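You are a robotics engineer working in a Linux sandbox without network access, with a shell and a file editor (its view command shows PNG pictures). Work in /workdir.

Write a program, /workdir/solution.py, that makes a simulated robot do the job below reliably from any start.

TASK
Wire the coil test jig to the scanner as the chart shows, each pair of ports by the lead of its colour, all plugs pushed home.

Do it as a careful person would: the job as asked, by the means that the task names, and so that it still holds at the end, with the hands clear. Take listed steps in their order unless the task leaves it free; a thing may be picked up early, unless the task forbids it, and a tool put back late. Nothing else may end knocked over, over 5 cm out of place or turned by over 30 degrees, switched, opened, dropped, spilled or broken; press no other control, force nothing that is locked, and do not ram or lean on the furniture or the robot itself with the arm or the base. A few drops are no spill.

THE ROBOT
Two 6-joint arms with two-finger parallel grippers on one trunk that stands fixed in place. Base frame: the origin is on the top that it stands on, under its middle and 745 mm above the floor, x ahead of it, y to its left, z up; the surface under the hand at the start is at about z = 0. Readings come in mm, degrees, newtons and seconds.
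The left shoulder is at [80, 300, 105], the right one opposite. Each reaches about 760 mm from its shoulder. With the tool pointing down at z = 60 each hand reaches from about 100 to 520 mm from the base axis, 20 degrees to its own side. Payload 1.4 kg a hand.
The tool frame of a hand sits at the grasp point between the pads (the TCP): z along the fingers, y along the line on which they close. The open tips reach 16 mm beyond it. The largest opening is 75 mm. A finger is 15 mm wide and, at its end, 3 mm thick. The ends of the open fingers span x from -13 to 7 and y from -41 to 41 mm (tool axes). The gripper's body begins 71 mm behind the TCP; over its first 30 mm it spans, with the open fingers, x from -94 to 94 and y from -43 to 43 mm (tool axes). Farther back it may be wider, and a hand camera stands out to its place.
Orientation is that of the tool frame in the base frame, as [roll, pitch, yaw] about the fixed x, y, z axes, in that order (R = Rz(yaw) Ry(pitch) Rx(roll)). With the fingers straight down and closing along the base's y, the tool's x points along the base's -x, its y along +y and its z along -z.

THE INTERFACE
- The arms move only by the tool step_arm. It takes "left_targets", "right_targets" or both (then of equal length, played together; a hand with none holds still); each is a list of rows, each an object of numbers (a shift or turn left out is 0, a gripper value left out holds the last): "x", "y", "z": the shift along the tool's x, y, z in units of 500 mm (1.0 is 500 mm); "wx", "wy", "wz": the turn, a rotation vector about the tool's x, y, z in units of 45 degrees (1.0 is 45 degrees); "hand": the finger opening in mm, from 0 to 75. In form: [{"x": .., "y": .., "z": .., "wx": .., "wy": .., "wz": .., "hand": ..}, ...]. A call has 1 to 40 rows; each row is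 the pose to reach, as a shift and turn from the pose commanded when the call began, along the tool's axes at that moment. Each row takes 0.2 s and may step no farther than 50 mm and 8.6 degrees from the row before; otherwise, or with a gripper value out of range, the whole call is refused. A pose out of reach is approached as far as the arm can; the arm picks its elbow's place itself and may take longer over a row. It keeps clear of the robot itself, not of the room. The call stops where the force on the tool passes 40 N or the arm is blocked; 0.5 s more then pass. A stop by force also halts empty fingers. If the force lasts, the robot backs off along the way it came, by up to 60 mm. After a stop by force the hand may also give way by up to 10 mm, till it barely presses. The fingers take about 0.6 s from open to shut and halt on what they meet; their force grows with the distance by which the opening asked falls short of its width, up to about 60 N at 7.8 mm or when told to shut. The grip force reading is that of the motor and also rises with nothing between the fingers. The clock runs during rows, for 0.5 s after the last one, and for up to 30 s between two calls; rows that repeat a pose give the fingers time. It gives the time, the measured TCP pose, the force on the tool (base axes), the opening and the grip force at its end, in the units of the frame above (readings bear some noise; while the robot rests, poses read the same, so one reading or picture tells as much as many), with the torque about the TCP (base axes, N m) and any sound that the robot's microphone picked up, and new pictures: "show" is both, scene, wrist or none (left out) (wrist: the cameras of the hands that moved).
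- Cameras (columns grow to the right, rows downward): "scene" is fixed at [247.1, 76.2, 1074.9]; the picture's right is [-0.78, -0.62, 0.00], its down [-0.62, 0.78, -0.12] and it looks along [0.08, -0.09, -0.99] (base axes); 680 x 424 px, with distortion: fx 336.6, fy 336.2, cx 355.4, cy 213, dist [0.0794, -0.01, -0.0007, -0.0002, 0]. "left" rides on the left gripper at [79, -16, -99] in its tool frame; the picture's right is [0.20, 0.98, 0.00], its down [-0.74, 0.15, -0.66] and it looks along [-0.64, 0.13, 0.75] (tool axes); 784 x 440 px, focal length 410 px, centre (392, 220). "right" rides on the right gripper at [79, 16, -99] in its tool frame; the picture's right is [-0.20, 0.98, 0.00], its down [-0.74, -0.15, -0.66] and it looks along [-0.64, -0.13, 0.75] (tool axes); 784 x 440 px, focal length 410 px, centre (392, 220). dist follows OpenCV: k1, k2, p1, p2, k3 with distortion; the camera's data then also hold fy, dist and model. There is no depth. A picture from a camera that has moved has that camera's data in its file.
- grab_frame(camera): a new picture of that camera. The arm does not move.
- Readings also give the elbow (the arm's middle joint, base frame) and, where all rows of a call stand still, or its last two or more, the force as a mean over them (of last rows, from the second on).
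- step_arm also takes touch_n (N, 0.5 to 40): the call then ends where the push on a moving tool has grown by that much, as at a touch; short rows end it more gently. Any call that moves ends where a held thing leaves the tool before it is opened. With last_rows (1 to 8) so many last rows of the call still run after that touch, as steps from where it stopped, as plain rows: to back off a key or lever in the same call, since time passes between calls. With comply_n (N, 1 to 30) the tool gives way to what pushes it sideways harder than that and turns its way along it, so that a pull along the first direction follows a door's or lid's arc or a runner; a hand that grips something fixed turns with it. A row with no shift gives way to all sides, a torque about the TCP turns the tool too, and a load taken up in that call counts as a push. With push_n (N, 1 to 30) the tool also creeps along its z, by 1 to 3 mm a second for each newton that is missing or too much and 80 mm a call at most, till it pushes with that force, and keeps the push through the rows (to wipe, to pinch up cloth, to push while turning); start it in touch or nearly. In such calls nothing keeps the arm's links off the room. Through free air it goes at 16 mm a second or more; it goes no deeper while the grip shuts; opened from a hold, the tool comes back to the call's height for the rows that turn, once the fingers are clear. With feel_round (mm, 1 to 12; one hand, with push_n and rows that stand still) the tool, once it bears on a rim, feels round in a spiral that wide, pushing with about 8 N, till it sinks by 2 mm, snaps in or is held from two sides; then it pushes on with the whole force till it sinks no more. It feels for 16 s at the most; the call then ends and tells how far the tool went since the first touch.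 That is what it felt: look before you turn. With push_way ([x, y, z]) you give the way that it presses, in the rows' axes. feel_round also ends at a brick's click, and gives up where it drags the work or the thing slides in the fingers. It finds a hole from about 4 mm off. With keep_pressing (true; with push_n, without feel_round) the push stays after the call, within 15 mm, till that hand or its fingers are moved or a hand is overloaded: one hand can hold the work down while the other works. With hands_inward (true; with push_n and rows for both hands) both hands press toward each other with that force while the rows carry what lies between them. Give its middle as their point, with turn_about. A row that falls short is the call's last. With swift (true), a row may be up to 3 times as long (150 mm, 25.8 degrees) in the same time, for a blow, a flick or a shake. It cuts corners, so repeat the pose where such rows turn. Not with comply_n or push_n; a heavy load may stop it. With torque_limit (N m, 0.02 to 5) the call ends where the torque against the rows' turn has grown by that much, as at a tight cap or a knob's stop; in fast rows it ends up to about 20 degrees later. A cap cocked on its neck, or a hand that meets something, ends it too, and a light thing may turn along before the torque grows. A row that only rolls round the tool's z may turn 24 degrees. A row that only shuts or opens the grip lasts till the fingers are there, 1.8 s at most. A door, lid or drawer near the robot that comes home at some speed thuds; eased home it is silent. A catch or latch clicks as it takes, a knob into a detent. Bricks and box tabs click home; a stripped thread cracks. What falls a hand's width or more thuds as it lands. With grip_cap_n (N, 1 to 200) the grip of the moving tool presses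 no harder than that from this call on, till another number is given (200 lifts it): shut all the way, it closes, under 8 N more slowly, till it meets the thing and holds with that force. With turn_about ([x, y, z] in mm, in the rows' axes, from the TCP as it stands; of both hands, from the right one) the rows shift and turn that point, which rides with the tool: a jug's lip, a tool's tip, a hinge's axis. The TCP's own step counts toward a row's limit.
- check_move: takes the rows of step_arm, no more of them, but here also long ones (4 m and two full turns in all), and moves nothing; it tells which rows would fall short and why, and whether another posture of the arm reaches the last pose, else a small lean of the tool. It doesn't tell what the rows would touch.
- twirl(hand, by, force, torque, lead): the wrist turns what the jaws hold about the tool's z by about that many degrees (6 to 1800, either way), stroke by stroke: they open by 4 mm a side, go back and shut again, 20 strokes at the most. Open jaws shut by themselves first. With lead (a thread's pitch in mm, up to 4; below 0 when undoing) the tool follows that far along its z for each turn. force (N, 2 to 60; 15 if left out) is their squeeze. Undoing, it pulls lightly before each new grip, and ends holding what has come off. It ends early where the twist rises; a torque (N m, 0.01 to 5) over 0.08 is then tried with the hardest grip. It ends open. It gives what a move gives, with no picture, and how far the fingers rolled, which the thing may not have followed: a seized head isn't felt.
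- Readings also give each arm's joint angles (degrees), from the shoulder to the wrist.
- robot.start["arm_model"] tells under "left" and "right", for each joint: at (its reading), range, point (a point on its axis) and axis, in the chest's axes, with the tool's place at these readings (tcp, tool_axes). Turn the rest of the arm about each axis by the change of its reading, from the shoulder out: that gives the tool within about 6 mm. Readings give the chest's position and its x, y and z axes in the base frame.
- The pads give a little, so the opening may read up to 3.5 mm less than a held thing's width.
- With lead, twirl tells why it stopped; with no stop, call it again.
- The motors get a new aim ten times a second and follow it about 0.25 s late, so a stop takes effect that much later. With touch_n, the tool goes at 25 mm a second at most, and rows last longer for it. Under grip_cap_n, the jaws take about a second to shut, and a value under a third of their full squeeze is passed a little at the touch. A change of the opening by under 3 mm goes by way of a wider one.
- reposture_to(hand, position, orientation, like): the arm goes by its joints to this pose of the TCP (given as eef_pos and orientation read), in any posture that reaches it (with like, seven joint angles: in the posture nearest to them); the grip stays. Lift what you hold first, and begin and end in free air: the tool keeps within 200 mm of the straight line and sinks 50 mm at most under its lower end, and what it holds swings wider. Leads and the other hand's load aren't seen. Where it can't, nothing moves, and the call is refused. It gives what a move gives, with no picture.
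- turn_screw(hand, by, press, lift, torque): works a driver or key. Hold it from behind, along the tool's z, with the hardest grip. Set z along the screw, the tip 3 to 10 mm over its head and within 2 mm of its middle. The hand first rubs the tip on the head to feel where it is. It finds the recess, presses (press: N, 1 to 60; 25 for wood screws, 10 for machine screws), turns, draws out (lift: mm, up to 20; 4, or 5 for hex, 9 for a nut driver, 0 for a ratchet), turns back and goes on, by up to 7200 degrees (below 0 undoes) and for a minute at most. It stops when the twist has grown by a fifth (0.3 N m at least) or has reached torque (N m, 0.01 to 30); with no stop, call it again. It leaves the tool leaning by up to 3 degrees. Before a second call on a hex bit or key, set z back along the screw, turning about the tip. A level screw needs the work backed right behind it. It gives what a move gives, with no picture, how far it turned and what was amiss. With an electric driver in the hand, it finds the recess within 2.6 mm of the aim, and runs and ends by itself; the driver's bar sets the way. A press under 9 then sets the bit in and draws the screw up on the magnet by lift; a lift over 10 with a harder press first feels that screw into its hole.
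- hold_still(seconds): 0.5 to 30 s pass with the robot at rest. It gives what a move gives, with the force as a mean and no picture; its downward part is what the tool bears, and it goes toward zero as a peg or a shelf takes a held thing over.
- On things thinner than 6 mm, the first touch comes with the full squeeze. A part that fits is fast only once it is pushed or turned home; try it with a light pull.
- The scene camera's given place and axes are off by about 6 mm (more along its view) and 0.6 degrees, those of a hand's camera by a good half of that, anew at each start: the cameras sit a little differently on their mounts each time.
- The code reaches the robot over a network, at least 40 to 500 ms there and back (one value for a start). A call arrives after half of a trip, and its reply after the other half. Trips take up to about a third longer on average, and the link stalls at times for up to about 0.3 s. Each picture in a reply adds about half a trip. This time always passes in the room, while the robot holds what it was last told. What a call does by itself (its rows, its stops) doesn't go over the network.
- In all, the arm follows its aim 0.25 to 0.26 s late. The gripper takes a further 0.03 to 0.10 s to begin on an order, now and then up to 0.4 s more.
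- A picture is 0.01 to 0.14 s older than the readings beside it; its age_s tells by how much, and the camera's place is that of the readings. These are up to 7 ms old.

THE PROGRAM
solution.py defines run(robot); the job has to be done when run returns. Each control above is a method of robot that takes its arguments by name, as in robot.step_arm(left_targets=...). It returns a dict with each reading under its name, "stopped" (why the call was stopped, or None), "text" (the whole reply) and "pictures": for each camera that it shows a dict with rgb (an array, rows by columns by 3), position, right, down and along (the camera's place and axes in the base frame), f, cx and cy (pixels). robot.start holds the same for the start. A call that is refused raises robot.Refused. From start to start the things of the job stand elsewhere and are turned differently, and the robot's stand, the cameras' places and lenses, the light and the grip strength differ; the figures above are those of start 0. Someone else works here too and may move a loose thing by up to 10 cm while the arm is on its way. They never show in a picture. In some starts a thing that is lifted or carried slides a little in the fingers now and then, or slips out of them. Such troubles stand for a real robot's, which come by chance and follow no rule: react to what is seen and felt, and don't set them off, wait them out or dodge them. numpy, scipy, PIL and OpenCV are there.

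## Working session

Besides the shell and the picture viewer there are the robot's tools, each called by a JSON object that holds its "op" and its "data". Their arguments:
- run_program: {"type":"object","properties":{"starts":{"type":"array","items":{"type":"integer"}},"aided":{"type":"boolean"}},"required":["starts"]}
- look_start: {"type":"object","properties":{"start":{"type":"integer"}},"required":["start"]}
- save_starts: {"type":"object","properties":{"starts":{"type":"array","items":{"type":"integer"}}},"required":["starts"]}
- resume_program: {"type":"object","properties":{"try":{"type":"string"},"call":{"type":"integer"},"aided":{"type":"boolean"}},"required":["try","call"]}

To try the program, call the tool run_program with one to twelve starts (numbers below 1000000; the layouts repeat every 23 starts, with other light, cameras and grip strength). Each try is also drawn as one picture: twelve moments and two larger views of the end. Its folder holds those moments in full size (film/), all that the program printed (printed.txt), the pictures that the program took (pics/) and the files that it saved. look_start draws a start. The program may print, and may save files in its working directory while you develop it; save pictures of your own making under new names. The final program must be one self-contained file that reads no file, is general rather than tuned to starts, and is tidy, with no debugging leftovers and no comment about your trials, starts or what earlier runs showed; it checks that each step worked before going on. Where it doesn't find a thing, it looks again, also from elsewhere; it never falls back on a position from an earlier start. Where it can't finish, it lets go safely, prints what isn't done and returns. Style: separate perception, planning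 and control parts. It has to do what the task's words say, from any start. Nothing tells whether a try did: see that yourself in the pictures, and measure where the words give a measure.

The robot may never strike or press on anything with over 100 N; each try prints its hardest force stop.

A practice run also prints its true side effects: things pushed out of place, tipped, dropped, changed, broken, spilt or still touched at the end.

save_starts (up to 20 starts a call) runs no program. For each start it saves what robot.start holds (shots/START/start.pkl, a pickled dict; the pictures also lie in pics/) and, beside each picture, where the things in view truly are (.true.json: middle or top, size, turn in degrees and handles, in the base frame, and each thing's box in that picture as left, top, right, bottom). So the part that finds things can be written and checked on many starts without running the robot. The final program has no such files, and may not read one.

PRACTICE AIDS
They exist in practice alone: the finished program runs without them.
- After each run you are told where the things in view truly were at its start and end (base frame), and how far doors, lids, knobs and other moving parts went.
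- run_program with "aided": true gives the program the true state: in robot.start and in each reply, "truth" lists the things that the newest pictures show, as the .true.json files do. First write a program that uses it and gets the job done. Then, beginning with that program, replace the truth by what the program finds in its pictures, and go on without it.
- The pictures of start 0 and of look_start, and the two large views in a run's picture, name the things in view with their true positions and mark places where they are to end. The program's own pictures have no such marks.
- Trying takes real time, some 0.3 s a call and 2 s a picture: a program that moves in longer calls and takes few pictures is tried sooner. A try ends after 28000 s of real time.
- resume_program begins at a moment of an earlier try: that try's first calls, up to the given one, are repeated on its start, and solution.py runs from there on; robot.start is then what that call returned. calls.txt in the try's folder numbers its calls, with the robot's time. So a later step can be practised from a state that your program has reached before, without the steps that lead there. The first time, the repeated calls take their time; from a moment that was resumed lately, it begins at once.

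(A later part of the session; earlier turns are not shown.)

```bash
cd /workdir; cat p/c_*.py p/d_*.py p/e_*.py
```

```text
from b_panel import *


# ---------------------------------------------------------------------------------------------
# Perception: plugs and cables
# ---------------------------------------------------------------------------------------------

HUES = {"red": (-25, 11), "orange": (11, 34), "yellow": (34, 70), "green": (90, 175), "blue": (195, 248), "purple": (248, 310)}
COLOURS = (*HUES, "black")


def colour_masks(view):
    """For each lead's colour, how surely each pixel has it, from 0 to 1."""
    white = np.float32(np.percentile(view.grey, 85))
    hue, saturation, value = cv2.split(cv2.cvtColor(cv2.GaussianBlur(view.rgb, (0, 0), 0.5) / white, cv2.COLOR_RGB2HSV))
    vivid = np.clip((saturation - 0.25) / 0.2, 0, 1) * np.clip((saturation * value - 0.06) / 0.06, 0, 1)
    masks = {name: vivid * ((hue - low) % 360 < high - low) for name, (low, high) in HUES.items()}
    around = cv2.blur(cv2.dilate(cv2.medianBlur(view.grey, 9), np.ones((45, 45), np.uint8)), (25, 25)) / white
    masks["black"] = (1 - vivid) * np.clip((0.6 - value / np.maximum(around, 0.6)) / 0.22, 0, 1)
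    return masks


def covered_by_others(masks, colour):
    """How surely each pixel shows a lead of another colour."""
    return np.max([mask ** 3 for other, mask in masks.items() if other != colour], axis=0)


def plug_points(centres, axes, eye, layout):
    """Points of plugs as seen from an eye. Rows of the layout: along the axis, across it, and to where the front end bulges."""
    centres, axes = np.atleast_2d(centres, axes)
    across = np.cross(axes, centres - eye)
    across /= np.linalg.norm(across, axis=1, keepdims=True)
    bulge = np.cross(axes, across) * np.sign(np.sum(axes * (centres - eye), axis=1, keepdims=True))
    return centres[:, None] + layout @ np.stack([axes, across, bulge], axis=1)


def plug_rim(grow=0.0):
    """Layout of the sides and the front of a barrel's outline, grown by a margin."""
    radius, half = BARREL_RADIUS + grow, BARREL_HALF + grow
    sides = [[s, t, 0] for t in (radius, -radius) for s in np.linspace(-12, 12, 7)]
    return np.array(sides + [[half, radius * np.cos(a), radius * np.sin(a)] for a in np.radians(range(18, 180, 18))])


def plug_outline(grow=0.0):
    """Layout of the whole outline of a barrel."""
    rim = plug_rim(grow)
    return np.vstack([rim, -rim[rim[:, 2] > 0]])


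PLUG_BODY = np.array([[s, t, 0] for s in np.linspace(-13, 13, 8) for t in (-4.8, -2, 2, 4.8)])
PLUG_TAIL = np.array([[s, t, 0] for s in (-17, -19.5) for t in (-2.6, 0, 2.6)] + [[s, 0, 0] for s in range(-22, -42, -3)])
PLUG_NECK = np.array([[s, t, 0] for s in (-22, -26, -30) for t in (-7, 7)])


def plug_scores(view, mask, seen, centres, axes):
    """How well plugs fill a colour's mask, stand free in it and have their cable behind them, from 0 to 1."""
    def values(layout):
        pixels = view.pixels(plug_points(centres, axes, view.camera.p, layout))
        weights = sample(seen, pixels)
        return sample(mask, pixels) * weights + 0.4 * (1 - weights)

    near, far = values(np.vstack([plug_rim(1.8), PLUG_NECK])), values(np.vstack([plug_rim(4.5), PLUG_NECK]))
    around = np.mean(0.25 * near + 0.75 * np.minimum(near, far), axis=1)
    direction = values(PLUG_TAIL).mean(axis=1) - values(PLUG_TAIL * [-1, 1, 1]).mean(axis=1)
    return 0.8 * (values(PLUG_BODY).mean(axis=1) - around) + 0.25 * direction


def find_edges(view, mask, pixels, normals, reach):
    """Where a mask ends along outward lines through pixels: which edges were found, and their pixels."""
    steps = np.arange(-reach - 3, reach + 3.1, 0.5)
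    lines = pixels[:, None] + steps[:, None] * normals[:, None]
    drop = cv2.filter2D(sample(mask, lines), -1, np.float32([[1] * 5 + [0] + [-1] * 5]) / 5)
    drop *= (np.abs(steps) <= reach) * (1 - 0.15 * np.abs(steps) / reach)
    slope = np.sum(np.gradient(sample(view.rgb.astype(np.float32), lines), axis=1) ** 2, axis=2)
    weights = slope ** 1.5 * (np.abs(steps - steps[drop.argmax(axis=1), None]) <= 1.5) + 1e-9
    in_picture = np.all((pixels > reach + 3) & (pixels < np.array(mask.shape[::-1]) - reach - 4), axis=1)
    return (drop.max(axis=1) > 0.4) & in_picture, pixels + (weights @ steps / weights.sum(axis=1))[:, None] * normals


def fit_plug(view, mask, guess, spread, reaches=(3.0, 1.5, 1.0)):
    """A plug's pose that fits its outline, within a spread (along its axes, and about them) of a guess,
    and for each point of the outline whether it fits."""
    layout = plug_outline()
    outline = lambda plug, grow=0.0: plug_points(plug.p, plug.R[:, 0], view.camera.p, plug_outline(grow) if grow else layout)[0]
    scale = view.K[0, 0] / view.to_camera(guess.p)[2]
    change = np.zeros(6)
    for reach in reaches:
        plug = guess.nudged(change)
        points = outline(plug)
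        tangents = np.where(layout[:, 2:] == 0, plug.R[:, 0], np.cross(plug.R[:, 0], points - plug.p) / BARREL_RADIUS)
        normals = (view.pixels(points + 0.1 * tangents) - view.pixels(points))[:, ::-1] * [1, -1]
        normals *= np.sign(np.sum(normals * (view.pixels(points) - view.pixels(plug.p)), axis=1, keepdims=True))
        normals /= np.linalg.norm(normals, axis=1, keepdims=True) + 1e-9
        found, edges = find_edges(view, mask, view.pixels(points), normals, max(reach * scale, 1.5))
        found &= ~view.behind_fingers(outline(plug, 0.5))
        misses = lambda x: np.sum((view.pixels(outline(guess.nudged(x))) - edges) * normals, axis=1) * found / 0.5
        change = robust_fit(misses, spread, change, rounds=1)
    return guess.nudged(change), found & (np.abs(misses(change)) < max(2.0, 0.9 * scale))


def find_plugs(view, mask, seen, allowed, floor):
    """Plugs of one colour that lie on the table, best first, each with a score between a floor and 1."""
    rows, columns = np.mgrid[:mask.shape[0]:8, :mask.shape[1]:8]
    depths = view.to_camera(view.on_level(np.c_[columns.ravel(), rows.ravel()], BARREL_RADIUS))[:, 2].reshape(rows.shape)
    solid = cv2.morphologyEx((mask * seen > 0.5).astype(np.uint8), cv2.MORPH_CLOSE, np.ones((3, 3), np.uint8))
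    thickness = cv2.distanceTransform(solid, cv2.DIST_L2, 5) * cv2.resize(depths, mask.shape[::-1]) / view.K[0, 0]
    spots = view.on_level(local_peaks(thickness.astype(np.float32), 6 * floor, 5, 3000), BARREL_RADIUS)
    headings, slides = (grid.ravel() for grid in np.meshgrid(np.arange(0, 360, 12), np.arange(-12, 13, 3)))
    axes = turn(np.outer(headings, UP))[:, :, 0]
    tried, plugs = [], []
    for spot in spots[allowed(spots)]:
        if len(tried) < 60 and all(np.linalg.norm(spot - other) > 6 for other in tried):
            tried.append(spot)
            centres = spot + slides[:, None] * axes
            scores = plug_scores(view, mask, seen, centres, axes)
            best = scores.argmax()
            if scores[best] > floor - 0.1:
                plugs.append((Pose.level(*centres[best], headings[best]), scores[best]))
    fitted = []
    for plug, _ in distinct(plugs)[:5]:
        plug, fits = fit_plug(view, mask * seen, plug, [4, 3, 0.5, 0.1, 2, 10])
        fitted.append((plug, 0.8 * plug_scores(view, mask, seen, plug.p, plug.R[:, 0])[0] + 0.2 * min(1, fits.mean() / 0.8)))
    return [(plug, score) for plug, score in distinct(fitted) if score > floor and allowed(plug.p[None])[0]]


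def distinct(plugs, apart=11.0):
    """The best of those scored plugs that would overlap, best first."""
    kept = []
    for plug, score in sorted(plugs, key=lambda item: -item[1]):
        if all(np.linalg.norm(other.inv()(plug.p) / [2.3, 1, 3]) > apart for other, _ in kept):
            kept.append((plug, score))
    return kept


def glossy_mask(view, mask, plug):
    """A colour's mask with the highlights of a plug seen from close by, which are pale but keep most of its tint."""
    rgb = cv2.GaussianBlur(view.rgb, (0, 0), 0.6).astype(np.float32)
    tints = rgb - rgb.mean(axis=2, keepdims=True)
    sure = (view.outline([plug_points(plug.p, plug.R[:, 0], view.camera.p, plug_outline(3))[0]]) > 0) & (mask > 0.9)
    own = np.median(tints[sure], axis=0) if sure.sum() > 50 else np.zeros(3)
    if np.linalg.norm(own) < 10:
        return mask
    along = tints @ own / (own @ own)
    across = np.linalg.norm(tints - along[..., None] * own, axis=2) / np.linalg.norm(own)
    return np.clip((along - across - 0.3) / 0.2, 0, 1)


def track_plug(view, mask, guess, reach):
    """A plug's pose, within reach of a guess across the line of sight, and the share of its outline that fits."""
    steps = np.linspace(-reach, reach, int(2 * reach) + 1)
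    shifts = np.array([[0, across, up] for across in steps for up in steps])
    scores = plug_scores(view, mask, view.unhidden(), guess(shifts), np.tile(guess.R[:, 0], (len(shifts), 1)))
    best = shifts[np.argmax(scores - 0.1 * np.sum(shifts ** 2, axis=1) / reach ** 2)]
    plug, fits = fit_plug(view, glossy_mask(view, mask, guess @ Pose(best)), guess @ Pose(best), [2.5, 3, 3, 0.01, 2, 3])
    return plug, fits.mean()


def search_plug(view, mask, guess, shifts, spread):
    """A plug's pose, at the best of some shifts from a guess, and its score."""
    seen = view.unhidden()
    scores = plug_scores(view, mask, seen, guess.p + shifts, np.tile(guess.R[:, 0], (len(shifts), 1)))
    plug = fit_plug(view, mask, guess.shifted(shifts[scores.argmax()]), spread)[0]
    return plug, plug_scores(view, mask, seen, plug.p, plug.R[:, 0])[0]


def track_cable(view, mask, piece):
    """A piece of cable's pose, moved across to where a view shows the cable, or None."""
    offsets = np.arange(-12.0, 12.1)
    pixels = view.pixels(piece([[[along, across, 0] for along in range(-8, 9, 2)] for across in offsets]))
    fills = np.convolve(sample(mask * view.unhidden(), pixels).mean(axis=1), np.ones(3) / 3, "same")
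    best = np.argmax(fills - np.abs(offsets) / 40)
    return piece @ Pose((0, offsets[best], 0)) if fills[best] > 0.3 else None


def fingers_fouled(view, masks, colour):
    """Whether the cable of another lead runs across the fingers, so that it may be caught between them."""
    fingers = cv2.erode(view.outline(map(view.tool, finger_solids(view.opening + 1.5)[:4])), np.ones((11, 11), np.uint8))
    strays = [cv2.erode(masks[other], np.ones((4, 4), np.uint8)) * fingers for other in HUES if other != colour]
    view.foul = max(np.sum(stray) for stray in strays) #dev
    return max(np.sum(stray) for stray in strays) > 35


def held_plug(view, mask, guess):
    """The pose in the tool frame of the plug between the fingers, and the share of its outline that fits."""
    plug, fits = fit_plug(view, glossy_mask(view, mask, view.tool @ guess), view.tool @ guess, [3, 3, 3, 0.01, 6, 1], (4, 2.5, 1.5, 1, 1))
    return view.tool.inv() @ plug, fits.mean()
from c_plugs import *
FIXED={"red":(0,1),"yellow":(1,3),"blue":(2,0),"green":(3,5),"orange":(4,2),"purple":(5,4),"black":(6,6)} #dev


# ---------------------------------------------------------------------------------------------
# Perception: the chart
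# ---------------------------------------------------------------------------------------------

def label_ink(panel, port):
    """The lettering over a port, cut to its outline: 1 for ink and 0 for ground."""
    size = int(33 * panel.SCALE), int(17 * panel.SCALE)
    patch = cv2.getRectSubPix(panel.face.grey, size, tuple(panel.face.spot(port + [0, 0, LABEL_RISE])))
    ink = (np.median(patch) - patch) * (1 if panel.name == "jig" else -1)
    ink = np.clip(ink / np.percentile(ink, 98), 0, 1).astype(np.float32)
    parts = cv2.connectedComponents((ink > 0.5).astype(np.uint8))[1]
    rows, columns = np.nonzero(np.isin(parts, np.setdiff1d(parts[len(parts) // 2 - 4:len(parts) // 2 + 5, 6:-6], 0)))
    return ink[rows.min():rows.max() + 1, columns.min():columns.max() + 1]


def label_template(ink, height):
    """A label as the chart prints it at some height, with blank paper round it."""
    width = round(ink.shape[1] * height / ink.shape[0])
    blank = max(2, (round(1.9 * height) - width) // 2)
    return np.pad(-cv2.resize(ink, (width, height), interpolation=cv2.INTER_AREA), ((2, 2), (blank, blank)))


class Chart:
    """Reads the chart: for each colour of line, the label at its left end (jig) and at its right end (scanner).
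    The labels are recognised by their likeness to those on the two panels."""

    SCALE, LABEL_HEIGHTS = 0.9, range(13, 22)
    LEAN, BEHIND, HEIGHT = 25.0, 250.0, 200.0
    """Roughly how it stands behind the panels; that serves only to straighten the pictures."""

    def __init__(self, panels):
        self.panels = panels
        self.inks = {name: [label_ink(panel, port) for port in PORTS] for name, panel in panels.items()}
        self.likeness = {name: [] for name in panels}

    def read(self, view):
        """Notes how well each label fits at the ends of each colour's line in a view."""
        x, y, _ = np.mean([panel.pose.p for panel in self.panels.values()], axis=0)
        face = Face(view, Pose((x + self.BEHIND, y, self.HEIGHT), turn([0, self.LEAN, 0])), self.SCALE, 400, 190)
        seen = face.lay(view.unhidden([panel.corners(-8) for panel in self.panels.values()]))
        masks = colour_masks(view)
        strips = np.array([cv2.blur(face.lay(masks[colour]) * seen, (13, 1)) for colour in COLOURS])
        lines = strips - np.maximum(np.roll(strips, 7, axis=1), np.roll(strips, -7, axis=1)) > 0.55
        for name, side in (("jig", 1), ("scanner", -1)):
            likeness = np.zeros((len(COLOURS), PORT_COUNT))
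            for height in self.LABEL_HEIGHTS:
                beside = np.roll(lines, -side * round(2.5 * height), axis=2) & ~np.roll(lines, -side * round(0.9 * height), axis=2) & (seen > 0.5)
                for port, ink in enumerate(self.inks[name] if beside.any() else ()):
                    template = label_template(ink, height)
                    scores = cv2.matchTemplate(face.grey, template, cv2.TM_CCOEFF_NORMED)
                    scores = np.pad(scores, [(size // 2, (size - 1) // 2) for size in template.shape])
                    likeness[:, port] = np.maximum(likeness[:, port], [scores[where].max(initial=0) for where in beside])
            self.likeness[name].append(likeness)

    def ports(self, name):
        """Each colour's port of a box, or None while that is not certain. One of them may follow from the others."""
        likeness = np.max(self.likeness[name], axis=0)
        ports = linear_sum_assignment(likeness, maximize=True)[1]
        chosen = np.eye(PORT_COUNT, dtype=bool)[ports]
        sure = (likeness[chosen] > 0.75) & (likeness[chosen] > np.max(likeness * ~chosen, axis=1) + 0.02)
        return ports if sure.sum() >= PORT_COUNT - 1 else None

    def wiring(self):
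        """For each colour, its port of each box, counted from the left; None while that is not certain."""
        ports = {name: self.ports(name) for name in self.panels}
        if any(row is None for row in ports.values()):
            return None
        return {colour: {name: row[k] for name, row in ports.items()} for k, colour in enumerate(COLOURS)}
from d_chart import *


# ---------------------------------------------------------------------------------------------
# Perception: what is known of the table
# ---------------------------------------------------------------------------------------------

CLEAR_SIGHT = 0.55
"""The least score of a plug that is plainly seen."""


def patch_of(along, across):
    return np.array([[x, y, 0.0] for x in along for y in across])


class CableMap:
    """For each lead's colour, how surely it covers each place on the table."""

    CORNER, CELL, SIZE = np.array([0.0, -520.0, CABLE_RADIUS]), 1.5, (380, 694)
    STEP, BENDS = 5.0, np.array([0, -7, 7, -16, 16, -28, 28])

    def __init__(self):
        self.layers = {colour: np.full(self.SIZE[::-1], 0.1, np.float32) for colour in COLOURS}
        self.age()

    def age(self):
        """Lets any new view take the place of what is known."""
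        self.grain = np.full(self.SIZE[::-1], 1300.0)

    def enter(self, view, masks, seen):
        """Takes from the seen part of a view those places that it shows finer than they are known."""
        flat = lambda image: view.sheet(image, self.CORNER, [self.CELL, 0, 0], [0, self.CELL, 0], self.SIZE)
        rows, columns = np.mgrid[:self.SIZE[1], :self.SIZE[0]] * self.CELL
        x, y, height = view.camera.p - self.CORNER
        grain = ((columns - x) ** 2 + (rows - y) ** 2) / height + height
        finer = (flat(seen) > 0.99) & (grain < self.grain)
        self.grain[finer] = grain[finer]
        for colour, mask in masks.items():
            self.layers[colour][finer] = flat(mask if colour != "black" else mask ** 3)[finer]

    def values(self, layer, points):
        return sample(layer, (points[..., :2] - self.CORNER[:2]) / self.CELL)

    def others(self, but=None):
        return np.max([layer for colour, layer in self.layers.items() if colour != but], axis=0)

    def cover(self, points, but=None):
        """How much of some places on the table is covered by leads, from 0 to 1."""
        return self.values(self.others(but), points).mean(axis=-1)

    def trace(self, colour, plug, length=300):
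        """The course of a cable from its plug on, as far as it can be followed: a pose at every step."""
        barrels = cv2.morphologyEx(self.layers[colour], cv2.MORPH_OPEN, np.ones((5, 5), np.uint8))
        own = cv2.GaussianBlur(self.layers[colour] - 0.55 * barrels, (0, 0), 0.7)
        gain = np.maximum(own, 0.5 * cv2.dilate(self.others(colour), np.ones((2, 2), np.uint8))) - 0.55
        paths = np.array([[[*plug([CONE_END, across, 0])[:2], plug.heading + 180, 0]] for across in (-2, 0, 2)])
        for _ in range(int(length / self.STEP)):
            paths = np.repeat(paths, len(self.BENDS), axis=0)
            bends, last = np.resize(self.BENDS, len(paths)), paths[:, -1]
            headings = last[:, 2] + bends
            strides = self.STEP * np.c_[np.cos(np.radians(headings)), np.sin(np.radians(headings))]
            gains = self.values(gain, last[:, None, :2] + strides[:, None] * [[0.5], [1]]).mean(axis=1)
            ends = np.c_[last[:, :2] + strides, headings, last[:, 3] + gains - (bends / 70) ** 2]
            order = np.argsort(-ends[:, 3])
            unlike = np.unique(np.round(ends[order, :3] / [2.5, 2.5, 15]), axis=0, return_index=True)[1]
            kept = order[np.sort(unlike)[:250]]
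            paths = np.concatenate([paths[kept], ends[kept, None]], axis=1)
        path = paths[paths[:, :, 3].max(axis=1).argmax()]
        return [Pose.level(x, y, self.CORNER[2], heading) for x, y, heading, _ in path[:path[:, 3].argmax() + 1]]

    def crossings(self, colour, course):
        """How many other cables lie over the course of a cable."""
        points = np.array([piece(patch_of((-2, -1, 0, 1, 2), (-1.5, 0, 1.5))) for piece in course]).reshape(-1, 3, 3)
        hidden = self.values(self.others(colour), points).mean(axis=1) - self.values(self.layers[colour], points).max(axis=1) > 0.35
        return np.count_nonzero(np.diff(np.nonzero(hidden)[0], prepend=-99) > 6)


class Scene:
    """The boxes, the plugs that are seated, the plugs that lie loose and the cables on the table."""

    def __init__(self):
        self.panels, self.wiring, self.cables = {}, {}, CableMap()
        self.seated, self.phantoms = set(), []
        self.loose = {colour: [] for colour in COLOURS}

    def open_ends(self, colour):
        return [box for box in BOX_HEIGHT if (colour, box) not in self.seated]

    def box_beside(self, hand):
        return max(self.panels, key=lambda box: SIDE[hand] * self.panels[box].pose.p[1])

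    def home(self, colour, box):
        """The pose of a plug that is pushed home in the port that the chart gives it."""
        return self.panels[box].pose @ Pose(PORTS[self.wiring[colour][box]] - [BARREL_HALF, 0, 0])

    def tether(self, colour, point):
        """How far a point is from the seated plug of a lead, if it has one."""
        tails = [self.home(colour, box)([CONE_END, 0, 0]) for box in BOX_HEIGHT if (colour, box) in self.seated]
        return np.linalg.norm(point - tails[0]) if tails else 0.0

    def free_table(self, points):
        """Which points lie within the work area and clear of the boxes and the robot's feet."""
        x, y, _ = points.T
        free = (x > 20) & (x < 500) & (np.abs(y) < 480) & (np.hypot(x, y) > 52) & ((x > 102) | (np.abs(y) < 190))
        for panel in self.panels.values():
            depth, across, _ = panel.pose.inv()(points).T
            free &= (depth < -2) | (np.abs(across) > BOX_HALF_WIDTH + 2)
        return free

    def in_bight(self, colour, points):
        """Which points lie within the bight that a lead makes on the table once it is plugged in."""
        one, other = (self.home(colour, box)([BARREL_HALF, 0, 0]) for box in BOX_HEIGHT)
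        half_span = np.linalg.norm(one - other) / 2
        depth = np.sqrt(max((CABLE_LENGTH / 2) ** 2 - half_span ** 2, 0))
        local = Pose.level(*(one + other) / 2, heading_of(one - other)).inv()(points)[..., :2]
        return np.sum(np.abs(local / [half_span + 25, depth + 35]) ** 3, axis=-1) < 1

    def in_other_bights(self, colour, points):
        return np.any([self.in_bight(other, points) for other in self.wiring if other != colour], axis=0)

    def boxes(self):
        return [panel.corners() for panel in self.panels.values()]

    def enter(self, view):
        """Notes the cables that a view shows; gives its colour masks."""
        masks = colour_masks(view)
        self.cables.enter(view, masks, view.unhidden(self.boxes()))
        return masks

    def plugs_in(self, view, colour, masks):
        """The loose plugs of a colour that a view shows."""
        seated = [self.home(colour, box) for box in BOX_HEIGHT if (colour, box) in self.seated]
        boxes = self.boxes() if colour == "black" else []

        def allowed(points):
            rays = points - view.camera.p
            rays /= np.linalg.norm(rays, axis=1, keepdims=True)
            off_seated = [np.linalg.norm(np.cross(rays, plug.p - view.camera.p), axis=1) > 24 for plug in seated]
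            return np.all([self.free_table(points), *off_seated], axis=0)

        return find_plugs(view, masks[colour], view.unhidden(boxes) * (1 - covered_by_others(masks, colour)), allowed, CLEAR_SIGHT)

    def survey(self, views, afresh=True):
        """Brings the loose plugs and the cables up to date; afresh, all that was known before may have changed."""
        found = {colour: [] if afresh else self.loose[colour] for colour in COLOURS}
        if afresh:
            self.cables.age()
        for view in views:
            masks = self.enter(view)
            for colour in filter(self.open_ends, self.wiring):
                plugs = self.plugs_in(view, colour, masks)
                found[colour] += [(plug, score - np.linalg.norm(plug.p - view.camera.p) / 5000) for plug, score in plugs]
        for colour, plugs in found.items():
            phantoms = [place for other, place in self.phantoms if other == colour]
            real = [item for item in plugs if all(np.linalg.norm(item[0].p - place) > 15 for place in phantoms)]
            self.loose[colour] = distinct(real)[:len(self.open_ends(colour))]

    def missing(self):
        """The unfinished leads of which no loose plug is found."""
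        return [colour for colour in self.wiring if self.open_ends(colour) and not self.loose[colour]]

    def seen_home(self, view, box):
        """The leads whose plugs a view shows pushed home in a box."""
        masks, seen, found = colour_masks(view), view.unhidden(), set()
        for colour in self.wiring:
            home = self.home(colour, box)
            plug, fits = fit_plug(view, masks[colour], home, [4, 1, 1, 0.01, 1, 1])
            pixels = view.pixels(plug_points(home.p, home.R[:, 0], view.camera.p, PLUG_BODY))
            if sample(seen, pixels).min() > 0.9: print("     home", box, colour, "fill %.2f fits %.2f" % (sample(masks[colour], pixels).mean(), fits.mean()), home.inv()(plug.p).round(1)) #dev
            if sample(masks[colour] * seen, pixels).mean() > 0.6 and home.inv()(plug.p)[0] > -4:
                found.add(colour)
        return found
```

```bash
cd /workdir; cat p/f_*.py
```

```text
from e_scene import *


# ---------------------------------------------------------------------------------------------
# Planning
# ---------------------------------------------------------------------------------------------

PLUGGING_TILTS, PORT_TILT = (44.5, 42.5, 40.5), 42.0
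"""With these tilts, best first, the camera clears the table at the pick and the gripper clears the boxes at the ports."""
GRIP_OPENING, WEDGE_OPENING, CABLE_OPENING = 24.0, 20.0, 19.0
TRAVEL_HEIGHT, PULL_HEIGHT = 72.0, 14.0
POLE_CLEARANCE = 94.0
HOIST_HEIGHT, HANG_PLACE, HANG_FACING = 630.0, np.array([260.0, -40.0]), -72.0
"""Where the left hand hangs a lead, and the heading from which the right hand comes to its lower plug; mirrored for the right hand."""
LAYING_BEND = np.array([-180.0, 0.0, 0.0])
"""The place behind its upper plug from which a lead that is laid out runs straight."""


def grip_pose(tilt=PLUGGING_TILTS[0], roll=0.0, reverse=False):
    """The tool's pose in the frame of a plug that lies on the table, with the fingertips just on the table."""
    R = tool_axes(180 * reverse, tilt, roll)
    tips = finger_corners(GRIP_OPENING - 4, 1)[0] @ R.T, finger_corners(GRIP_OPENING - 4, -1)[0] @ R.T
    lowest = np.min(tips, axis=(0, 1))[2]
    middle = R @ (TOE if tilt > 25 else TOE - [5, 0, 0])
    height = max(middle[2] - lowest, 0) - BARREL_RADIUS
    along = -7.5 * (tilt in PLUGGING_TILTS)
    return Pose(np.array([along, -height * np.tan(np.radians(roll)) * (-1) ** reverse, height]) - middle, R)


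def gripper_points(hand):
    """Points on the outside of the gripper and its camera, in the tool frame."""
    fingers = [finger_corners(GRIP_OPENING, side) for side in (1, -1)]
    fingers = [np.linspace(finger[:-1], finger[1:], 3, endpoint=False).reshape(-1, 3) for finger in fingers]
    body = [[47 * np.cos(a) - 45, 47 * np.sin(a), z] for a in np.radians(range(0, 360, 30)) for z in (-71, -100, -135, -180)]
    camera = list(itertools.product((74, 104), np.array([-16, 16]) - 16 * SIDE[hand], (-130, -100)))
    return np.vstack([*fingers, body, camera])


class Planner:
    """Poses and ways for one arm that are within its reach and clear of the things round it."""

    def __init__(self, arm, scene):
        self.arm, self.scene = arm, scene
        self.points = gripper_points(arm.hand)

    def twist(self, tool):
        """The bearing of the wrist from the shoulder, and about how far the hand is turned from it."""
        bearing = heading_of(tool([-45, 0, -165]) - self.arm.model.chain.points[0])
        return bearing, wrap(heading_of(tool.R[:, 1]) - 90 - bearing)

    def reach(self, tool, seed=None, margin=3.0):
        """Joint angles for a pose of the tool, or None."""
        if seed is None:
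            bearing, side = self.twist(tool)[0], SIDE[self.arm.hand]
            pitch, yaw, roll = Rotation.from_matrix(turn(-UP * bearing) @ tool.R @ tool_axes(0, 0).T).as_euler("YXZ", degrees=True)
            seed = np.array([-side * bearing, 15, 90, np.clip(75 + pitch, -60, 80), 90 + side * yaw, np.clip(side * roll, -100, 100)])
        q = self.arm.model.joints(tool, seed)
        if self.arm.model.chain.margin(q) < margin:
            return None
        elbow, wrist = self.arm.model.chain.frames(q)[2][2:4]
        return q if np.linalg.norm(np.linspace(elbow, wrist, 12)[:, :2], axis=1).min() > POLE_CLEARANCE + 2 * margin else None

    def clearance(self, tool, held=None):
        """The least distance of the gripper, and of a plug in it, from boxes, seated plugs and the robot."""
        points = tool(self.points if held is None else np.vstack([self.points, held([[PIN_END, 0, 0], [0, 0, 0]])]))
        x, y, z = points.T
        gaps = [np.hypot(x, y) - np.where(z < 90, 50, 35), np.hypot(x - 60, np.abs(y) - 300) - 60 + np.maximum(z - 150, 0)]
        for panel in self.scene.panels.values():
            low, high = panel.pose.inv()(panel.corners())[[0, -1]]
            beyond = np.abs(panel.pose.inv()(points) - (low + high) / 2) - (high - low) / 2
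            gaps.append(np.linalg.norm(np.maximum(beyond, 0), axis=1) + np.minimum(beyond.max(axis=1), 0))
        for end in self.scene.seated:
            local = self.scene.home(*end).inv()(points)
            local[:, 0] -= np.clip(local[:, 0], CONE_END - 10, BARREL_HALF)
            gaps.append(np.linalg.norm(local, axis=1) - BARREL_RADIUS)
        gaps.append(290 + SIDE[self.arm.hand] * y)
        return np.min(gaps)

    def fits(self, tool, clear, margin=3.0):
        """Whether the tool can come down to a pose from above, that far clear of things and of the joints' limits."""
        poses = [tool.shifted(UP * height) for height in (0, 20, 40)]
        if min(self.clearance(pose) for pose in poses) < clear:
            return False
        q = self.reach(tool, margin=margin)
        return q is not None and self.reach(poses[-1], q) is not None

    def line(self, q, goal, length=12.0):
        """Joint angles along a straight line from a posture to a pose of the tool, or None."""
        way = [q]
        for pose in self.arm.model.tool(q).steps_to(goal, length, 5.0):
            way.append(self.reach(pose, way[-1], margin=1.5))
            if way[-1] is None:
                return None
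        return way[1:]

    def raised(self, q):
        """The way straight up from a posture to the height at which the hand travels."""
        tool = self.arm.model.tool(q)
        rise = TRAVEL_HEIGHT - tool(self.points)[:, 2].min()
        for share, back in ((1, 0), (1, 20), (0.7, 0), (0.7, 30), (0.4, 0)) if rise > 3 else ():
            goal = tool.shifted(UP * rise * share - back * unit(tool.R[:, 2] * [1, 1, 0] + 1e-6))
            way = self.line(q, goal, 25.0)
            if way and self.clearance(goal) > min(self.clearance(tool), 10) - 3:
                return way
        return []

    def paced(self, corners):
        """A way through postures, the first left out, in steps as long as a row may be, but shorter at its ends."""
        tools = [self.arm.model.tool(q) for q in corners]
        sizes = [max(np.linalg.norm(b.p - a.p) / 38, np.linalg.norm(turn_vector(a.R.T @ b.R)) / 7.4, 1e-6) for a, b in zip(tools, tools[1:])]
        marks = np.cumsum([0, *np.maximum(sizes, np.abs(np.diff(corners, axis=0)).max(axis=1) / 8)])
        stops = [*np.linspace(0.5, marks[-1] - 0.4, int(marks[-1] + 1.1)), marks[-1]] if marks[-1] > 1 else [marks[-1]]
        return list(np.transpose([np.interp(stops, marks, angles) for angles in np.transpose(corners)]))

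    def route(self, goal, held=None):
        """Joint angles along a way to a pose: up, across and down."""
        end = self.reach(goal, margin=1.5)
        if end is None:
            raise Trouble("a pose is out of reach")
        up, down = [self.arm.q] + self.raised(self.arm.q), self.raised(end)[::-1] + [end]
        ends = [self.arm.model.tool(q) for q in (up[-1], down[0])]
        floor = min(TRAVEL_HEIGHT, *(tool(self.points)[:, 2].min() for tool in ends)) - 10
        needed = min(15, *(self.clearance(tool, held) - 2 for tool in ends))
        ways = []
        for dx, dz in ((0, 0), (0, 25), (-40, 15), (40, 15), (-80, 25), (80, 25), (0, 60), (-60, 60), (-130, 40), (130, 40)):
            between = [up[-1] + share * (down[0] - up[-1]) for share in (0.15, 0.5, 0.85)]
            between = [self.reach(self.arm.model.tool(q).shifted([dx, 0, dz]), q, margin=1.5) for q in between]
            if all(q is not None for q in between):
                way = self.paced([up[-1], *between, down[0]])
                tools = [self.arm.model.tool(q) for q in way]
                spare = min(min(self.clearance(tool, held) - needed, tool(self.points)[:, 2].min() - floor) for tool in tools)
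                ways.append((spare, way))
                if spare >= 0:
                    break
        spare, way = max(ways, key=lambda item: item[0], default=(-np.inf, None))
        if spare < -10:
            raise Trouble("there is no clear way")
        return up[1:] + way + down[1:]

    def aloft(self, x, y, z):
        """A pose that faces away from the shoulder and turns a plug's pin up as it gets higher."""
        bearing = heading_of([x, y, z] - self.arm.model.chain.points[0])
        return Pose((x, y, z), tool_axes(bearing, np.interp(z, (150, 300, 500, HOIST_HEIGHT), (44, 58, 97, 128))))

    def postures(self, poses):
        corners = [self.reach(pose, margin=1.5) for pose in poses]
        return None if any(q is None for q in corners) else corners

    def hoist(self, over, place, held):
        """Joint angles along a way up above a point, and on from there, with the lead hanging, to above a place."""
        side = SIDE[self.arm.hand]
        y = np.clip(side * over[1], -60, 260)
        foot = np.array([np.clip(over[0], np.interp(y, (130, 200), (180, 230)), 350), side * y])
        top = np.array([min(foot[0], 300), side * min(y, 220)])
        heights = (200, 300, 400, 480, 560, HOIST_HEIGHT)
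        poses = [self.aloft(*point, z) for point, z in zip(np.linspace(foot, top, len(heights)), heights)]
        corners = self.postures(poses + [self.aloft(*point, HOIST_HEIGHT) for point in np.linspace(top, place[:2], 4)[1:]])
        if corners is None:
            raise Trouble("the lead cannot be hoisted")
        return self.route(poses[0], held) + self.paced(corners[:len(heights)]), corners[len(heights):]

    def lowering(self, touchdown, stage):
        """Joint angles along a way down from above a place, which lays a hanging lead out toward a stage; or None."""
        heights = (550, 470, 390, 310, 230)
        poses = [self.aloft(*point[:2], z) for point, z in zip(np.linspace(touchdown, stage(LAYING_BEND), len(heights)), heights)]
        return self.postures([self.aloft(*touchdown[:2], HOIST_HEIGHT)] + poses) if min(map(self.clearance, poses)) > 15 else None

    def lowered(self, tool):
        """A high pose, lowered as far as it takes to bring it within reach."""
        return next((lower for lower in (tool.shifted(-UP * by) for by in range(0, 50, 6)) if self.reach(lower) is not None), tool)

    def look_pose(self, point, heading):
        """A pose from which the camera looks steeply down on a point, facing a heading if it can."""
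        for swing in (0, -25, 25, -50, 50, -80, 80, -120, 120, 180):
            for tilt, back, height in ((10, 30, 88), (22, 50, 88), (22, 85, 100)):
                R = tool_axes(heading + swing, tilt)
                tool = Pose(point * [1, 1, 0] + turn(UP * (heading + swing)) @ [-back, 0, height], R)
                if self.clearance(tool) > 18 and self.reach(tool) is not None:
                    return tool
        return None

    def can_insert(self, colour, box):
        tool = self.scene.home(colour, box) @ Pose((12, 0, 0)) @ PORT_GRIP
        return self.reach(tool, margin=4.0) is not None and self.reach(tool.shifted(UP * 35)) is not None


FINGER_ROOM = patch_of(np.arange(-13, 2, 2), [-15, -13, -11, 11, 13, 15])
WEDGE_ROOMS = patch_of(np.arange(-13, 2, 2), [-9, -7]), patch_of(np.arange(-13, 2, 2), [11, 14, 17, 20])
BARREL_TOP = patch_of(np.arange(-16, 17, 2), [-3, 0, 3])
PIN_ROOM = patch_of(np.arange(16, 37, 2), [-3, 0, 3])
STAGE_ROOM = patch_of(np.arange(-30, 31, 4), np.arange(-20, 21, 4))
PICK_ROOM = patch_of(np.arange(-110, 31, 20), [0])
CABLE_LINE = patch_of(np.arange(-10, 11, 2), [0])
CABLE_ROOM = patch_of(np.arange(-10, 11, 2), [-14, -11, -8, -6, 6, 8, 11, 14])
USUAL_GRIP, PORT_GRIP = grip_pose(), grip_pose(PORT_TILT)
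BARREL_GRIPS = [grip_pose(tilt, roll, reverse) for roll in (0, 18, -18) for reverse in (False, True) for tilt in (PLUGGING_TILTS[0], 20, 0)]
CABLE_GRIPS = [grip_pose(tilt, 0, reverse).shifted(UP * (BARREL_RADIUS - CABLE_RADIUS)) for tilt in (0, 20, 38) for reverse in (False, True)]


Step = collections.namedtuple("Step", "hand colour taken grip opening box stage touchdown pull", defaults=(None,) * 6)
"""What to do with a loose plug: plug it into a box, lay it at a stage, which is a better place, or pull it
along by its cable. With a touchdown, the whole lead is lifted and laid out from there to the stage.
Taken is the pose of the plug or of the piece of cable, and grip the tool's pose on that."""


def finger_place(scene, colour, plug):
    """Where the fingers meet the least at a plug: how covered that place is, its shift from the usual one and the opening.
    If something lies close on one side, the finger there goes down along the barrel and wedges in between."""
    cover, options = scene.cables.cover, []
    for slide in (0, -2, 2):
        place = plug @ Pose((slide, 0, 0))
        options.append((cover(place(FINGER_ROOM)[None])[0] + 0.03 * abs(slide), [slide, 0, 0], GRIP_OPENING))
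        for side in (1, -1):
            tight, wide = (place(room * [1, side, 1])[None] for room in WEDGE_ROOMS)
            covered = 0.5 * cover(tight, but=colour)[0] + 0.6 * cover(wide)[0]
            options.append((covered + 0.17 + 0.03 * abs(slide), [slide, 4.5 * side, 0], WEDGE_OPENING))
    return min(options, key=lambda option: option[0])


def crowding(scene, colour, plug):
    """How much other things lie over and beside a plug; from 1 on, the fingers cannot take it alone."""
    return max(scene.cables.cover(plug(BARREL_TOP)[None], but=colour)[0] / 0.07, finger_place(scene, colour, plug)[0] / 0.3)


def stages(scene, colour, plug):
    """Places to lay a plug down, each with a cost that is low where the table is clear and the way is short."""
    poses = [Pose.level(x, y, BARREL_RADIUS, heading) for x in range(200, 361, 20) for y in range(-300, 301, 20)
             for heading in (0, -15, 15, -30, 30, -50, 50, -75, 75, -100, 100)]
    poses = [pose for pose in poses if scene.tether(colour, pose([CONE_END - 30, 0, 0])) < CABLE_LENGTH - 130]
    places = np.array([pose(STAGE_ROOM) for pose in poses])
    costs = 10 * scene.cables.cover(places, but=colour) + 3 * scene.cables.cover(places)
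    costs += 2 * np.any([scene.in_bight(other, places) for other, _ in scene.seated if other != colour] + [places[..., 2] < 0], axis=(0, 2))
    return poses, costs + [np.linalg.norm(pose.p - plug.p) / 1000 + abs(wrap(pose.heading - plug.heading)) / 150 for pose in poses]


def parking_places(scene, colour, planner):
    """Ways for an arm to lay a lead out clear of the bights of the others, best first: stages, each with a touchdown."""
    poses = [Pose.level(x, y, BARREL_RADIUS, heading) for x in range(130, 341, 15) for y in range(-300, 301, 20) for heading in range(-120, 121, 15)]
    poses = [pose for pose in poses if abs(planner.twist(pose @ USUAL_GRIP)[1]) < 80 and pose(LAYING_BEND)[0] > 100 and abs(pose(LAYING_BEND)[1]) < 390]
    poses = list(itertools.compress(poses, ~scene.in_other_bights(colour, np.array([pose(PICK_ROOM) for pose in poses])).any(axis=1)))
    spots = patch_of((130, 160, 190, 220, 260, 300), range(-360, 361, 40))
    spots = spots[~scene.in_other_bights(colour, spots + [30, 0, 0])]
    spots = np.array([spot for spot in spots if planner.reach(planner.aloft(*spot[:2], 470)) is not None])
    ends, bends = (np.array([pose(point) for pose in poses])[:, None] for point in ([0, 0, 0], LAYING_BEND))
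    shoulder, slack = planner.arm.model.chain.points[0], 330 - np.linalg.norm(spots - bends, axis=2)
    costs = (np.abs(slack) / 400 + np.maximum(50 - gap_to_line(ends, spots, bends), 0) / 15 + np.maximum(160 - ends[..., 0], 0) / 100
             + np.maximum(170 - gap_to_line(shoulder, spots, bends), 0) / 5 + np.maximum(125 - gap_to_line(np.zeros(2), spots, bends), 0) / 5)
    for plug in (plug.p for other, found in scene.loose.items() for plug, _ in found if other != colour):
        costs += np.maximum(40 - np.minimum(gap_to_line(plug, spots, bends), gap_to_line(plug, bends, ends)), 0) / 100
    totals = costs.min(axis=1) + 20 * scene.cables.cover(np.array([pose(STAGE_ROOM) for pose in poses]), but=colour)
    return [(poses[k], spots[costs[k].argmin()]) for k in np.argsort(totals)]


def pulls(scene, colour, plug, piece, length):
    """Shifts of a piece of cable, at a length behind its plug, that draw the plug out backward to a clear place; each with a cost."""
    options, places = [], []
    for swing, distance in itertools.product((0, -25, 25, -50, 50, -80, 80), (60, 90, 120, 150)):
        shift = turn(UP * (heading_of(piece.p - plug.p) + swing)) @ [distance, 0, 0]
        end = piece.p + shift
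        behind = plug.p - end
        rest = Pose.level(*end + unit(behind) * min(length, np.linalg.norm(behind)), heading_of(behind))
        if scene.tether(colour, end) < max(CABLE_LENGTH - length - 50, scene.tether(colour, piece.p)):
            x, y, _ = rest.p
            astray = max(x - 370, 170 - x, abs(y) - 330, 0) / 30 + max(abs(rest.heading) - 100, 0) / 150
            options.append((shift, astray + max(70 - np.linalg.norm(rest.p - plug.p), 0) / 20 + abs(swing) / 120 + distance / 400))
            places.append(rest(STAGE_ROOM))
    covers = scene.cables.cover(np.array(places), but=colour) if places else []
    return [(shift, cost + 10 * cover) for (shift, cost), cover in zip(options, covers)]


class Strategy:
    """Chooses the next step, and learns from the steps that did not work."""

    def __init__(self, planners, scene):
        self.planners, self.scene = planners, scene
        self.failed, self.steps, self.uncaught, self.to_park = [], [], [], []

    def failures_at(self, colour, plug):
        return [step for step, place in self.failed if step.colour == colour and np.linalg.norm(place - plug.p) < 30]

    def just_laid(self, colour, plug):
        return any(step.colour == colour and step.stage and step.touchdown is None and np.linalg.norm(step.stage.p - plug.p) < 60 for step in self.steps[-1:])

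    def detours(self, colour):
        """The steps that have been spent on a lead since it was last lifted whole or taken to a port."""
        own = (step for step in self.steps[::-1] if step.colour == colour)
        return list(itertools.takewhile(lambda step: not step.box and step.touchdown is None, own))

    def may_park(self, colour):
        """Whether a lead may be put aside, as it may not once it is begun or after that was tried a few times."""
        parkings = sum(step.colour == colour and step.touchdown is not None for step in self.steps)
        return len(self.scene.open_ends(colour)) == 2 and parkings < 3 and len(self.detours(colour)) < 5

    def in_way_of(self, colour):
        """The leads to be put aside before a lead is plugged in, since it would cover their plugs or shut them in."""
        others = [other for other in self.scene.wiring if other != colour and self.may_park(other) and len(self.scene.open_ends(colour)) == 2]
        return [other for other in others if any(self.scene.in_bight(colour, plug(PICK_ROOM)).any() for plug, _ in self.scene.loose[other])]

    def reluctance(self, colour):
        """What speaks against dealing with a lead now: others that lie over it and failures with it. One that is begun goes first."""
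        cables = self.scene.cables
        buried = sum(cables.crossings(colour, cables.trace(colour, plug, 240)) for plug, _ in self.scene.loose[colour])
        setbacks = sum(step.colour == colour for step, _ in self.failed) / 3 + max(len(self.detours(colour)) - 3, 0)
        prepared = bool(self.detours(colour)) and self.steps[-1].colour == colour
        self.buried[colour[:3]] = int(buried) #dev
        return 0.35 * min(buried, 4) + setbacks - prepared - 6 * (len(self.scene.open_ends(colour)) == 1)

    def effort(self, colour, plug, score):
        """How hard a plug is to take."""
        crowd = crowding(self.scene, colour, plug)
        return (0.5 * min(crowd, 1) + 0.5 * (crowd > 1) + 0.5 * (not self.direct(colour, plug, self.inserters(colour))) + plug.p[0] / 500
                + len(self.failures_at(colour, plug)) / 2 - 3 * self.just_laid(colour, plug) + 4 * max(0.7 - score, 0))

    def by_effort(self, colour, found, expected):
        """Plugs of a lead that a close look has found, the easiest first; the one that was expected counts for a little more."""
        return [plug for plug, _ in sorted(found, key=lambda item: self.effort(colour, *item) + np.linalg.norm(item[0].p - expected.p) / 200)]

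    def ranked_plugs(self):
        """The loose plugs, best first. Those in the way of the lead that is best plugged in next go ahead, to be put aside."""
        self.buried = {} #dev
        reluctance = {colour: self.reluctance(colour) for colour, found in self.scene.loose.items() if found}
        plugs = [(self.effort(colour, *item) + reluctance[colour], colour, item[0]) for colour in reluctance for item in self.scene.loose[colour]]
        in_way = {colour: self.in_way_of(colour) for colour in reluctance}
        plugs.sort(key=lambda item: item[0] + 3 * len(in_way[item[1]]) - 3 * any(item[1] in others for others in in_way.values()))
        self.to_park = in_way[plugs[0][1]] if plugs else []
        self.rank = [[c[:3] for c in self.to_park], self.buried, [(c[:3], int(p.p[0]), len(self.in_way_of(c)), round(float(k), 1)) for k, c, p in plugs[:6]]] #dev
        ahead = sorted((item for item in plugs if item[1] in self.to_park), key=lambda item: item[0])
        return [item[1:] for item in ahead + [item for item in plugs if item[1] not in self.to_park]]

    def hands_for(self, plug):
        return sorted(HANDS, key=lambda hand: SIDE[hand] * (plug.heading - plug.p[1] / 4))

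    def two_handed(self, colour):
        """Whether both plugs of a lead are to be held at once, so that it neither trails nor twists."""
        return len(self.scene.open_ends(colour)) == 2 and self.uncaught.count(colour) < 2

    def inserters(self, colour):
        """Which hand may put a plug of a lead into which box: pairs within reach, but for those that keep failing."""
        if self.two_handed(colour):
            return [(hand, self.scene.box_beside(hand)) for hand in HANDS]
        pairs = [(hand, box) for hand in HANDS for box in self.scene.open_ends(colour) if self.planners[hand].can_insert(colour, box)]
        counts = [sum((step.hand, step.box, step.colour) == (hand, box, colour) for step, _ in self.failed) for hand, box in pairs]
        return [pair for pair, count in zip(pairs, counts) if count <= min(counts) + 1]

    def direct(self, colour, plug, inserters):
        """A step in which one arm picks a plug up and plugs it in, or None."""
        _, shift, opening = finger_place(self.scene, colour, plug)
        for tilt, hand, (inserter, box) in itertools.product(PLUGGING_TILTS, self.hands_for(plug), inserters):
            grip = grip_pose(tilt).shifted(shift)
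            if hand == inserter and self.planners[hand].fits(plug @ grip, 4.0):
                return Step(hand, colour, plug, grip, opening, box=box)
        return None

    def holds(self, colour, taken, grips, opening):
        """Up to three steps, as yet without an aim, in which a hand takes a thing with one of some grips."""
        steps = (Step(hand, colour, taken, grip, opening) for grip in grips for hand in self.hands_for(taken))
        return list(itertools.islice((step for step in steps if self.planners[step.hand].fits(taken @ step.grip, 4.0)), 3))

    def move(self, colour, plug, inserters):
        """A step that lays a plug where it can be picked up for a port, or else for a further move; or None."""
        _, shift, opening = finger_place(self.scene, colour, plug)
        steps = self.holds(colour, plug, [grip.shifted(shift) for grip in BARREL_GRIPS], opening)
        poses, costs = stages(self.scene, colour, plug)
        spare = lambda planner, tool: 115 - abs(planner.twist(tool)[1])
        for takers in [self.planners[hand] for hand in dict(inserters)], self.planners.values():
            for step in steps if takers else ():
                giver = self.planners[step.hand]
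                giving = np.array([spare(giver, pose @ step.grip) for pose in poses])
                taking = np.array([max(spare(taker, pose @ USUAL_GRIP) for taker in takers) for pose in poses])
                order = np.argsort(costs + np.maximum(70 - taking, 0) / 25)
                for stage in [poses[k] for k in order if giving[k] > 0 and taking[k] > 10][:150]:
                    if giver.fits(stage @ step.grip, 15.0) and any(taker.fits(stage @ USUAL_GRIP, 15.0, 7.0) for taker in takers):
                        return step._replace(stage=stage)
        return None

    def parking(self, step):
        """A step that lifts a lead and lays it out where no other one will cover it, or None."""
        planner = self.planners[step.hand]
        for stage, touchdown in parking_places(self.scene, step.colour, planner)[:300]:
            if planner.fits(stage @ step.grip, 15.0, 7.0) and planner.lowering(touchdown, stage):
                return step._replace(box=None, stage=stage, touchdown=touchdown)
        return None

    def by_barrel(self, colour, plug):
        inserters = self.inserters(colour)
        step = self.direct(colour, plug, inserters)
        if step and colour in self.to_park:
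            return self.parking(step) or step
        return step or self.move(colour, plug, inserters)

    def by_cable(self, colour, plug):
        """A step that draws a plug out by a clear piece of its cable, or None."""
        cables, options = self.scene.cables, []
        tried = [step.taken.p for step in self.failures_at(colour, plug) if step.pull is not None]
        for count, piece in list(enumerate(cables.trace(colour, plug, 240)))[3:-2:2]:
            length = count * cables.STEP - CONE_END
            flaws = (7 * cables.cover(piece(CABLE_ROOM)[None])[0] - 3 * cables.values(cables.layers[colour], piece(CABLE_LINE)).mean()
                     + length / 120 + sum(np.linalg.norm(piece.p - place) < 20 for place in tried))
            options += [(flaws + cost, piece, shift) for shift, cost in pulls(self.scene, colour, plug, piece, length)]
        holds = {}
        for _, piece, shift in sorted(options, key=lambda option: option[0])[:200]:
            if piece not in holds:
                holds[piece] = self.holds(colour, piece, CABLE_GRIPS, CABLE_OPENING)
            for step in holds[piece]:
                if all(self.planners[step.hand].fits((piece @ step.grip).shifted(shift * share + UP * PULL_HEIGHT), 8.0) for share in (1, 0.5)):
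                    return step._replace(pull=shift)
        return None

    def plan(self, colour, plug):
        """The step for a loose plug, or None. One that is hemmed in is drawn out; failures count against their way."""
        lessons = sum(0.7 if step.pull is None else -0.7 for step in self.failures_at(colour, plug))
        lessons -= 0.3 * sum(step.pull is not None for step in self.detours(colour))
        first, second = (self.by_cable, self.by_barrel) if crowding(self.scene, colour, plug) + lessons > 1 else (self.by_barrel, self.by_cable)
        return first(colour, plug) or second(colour, plug)
```

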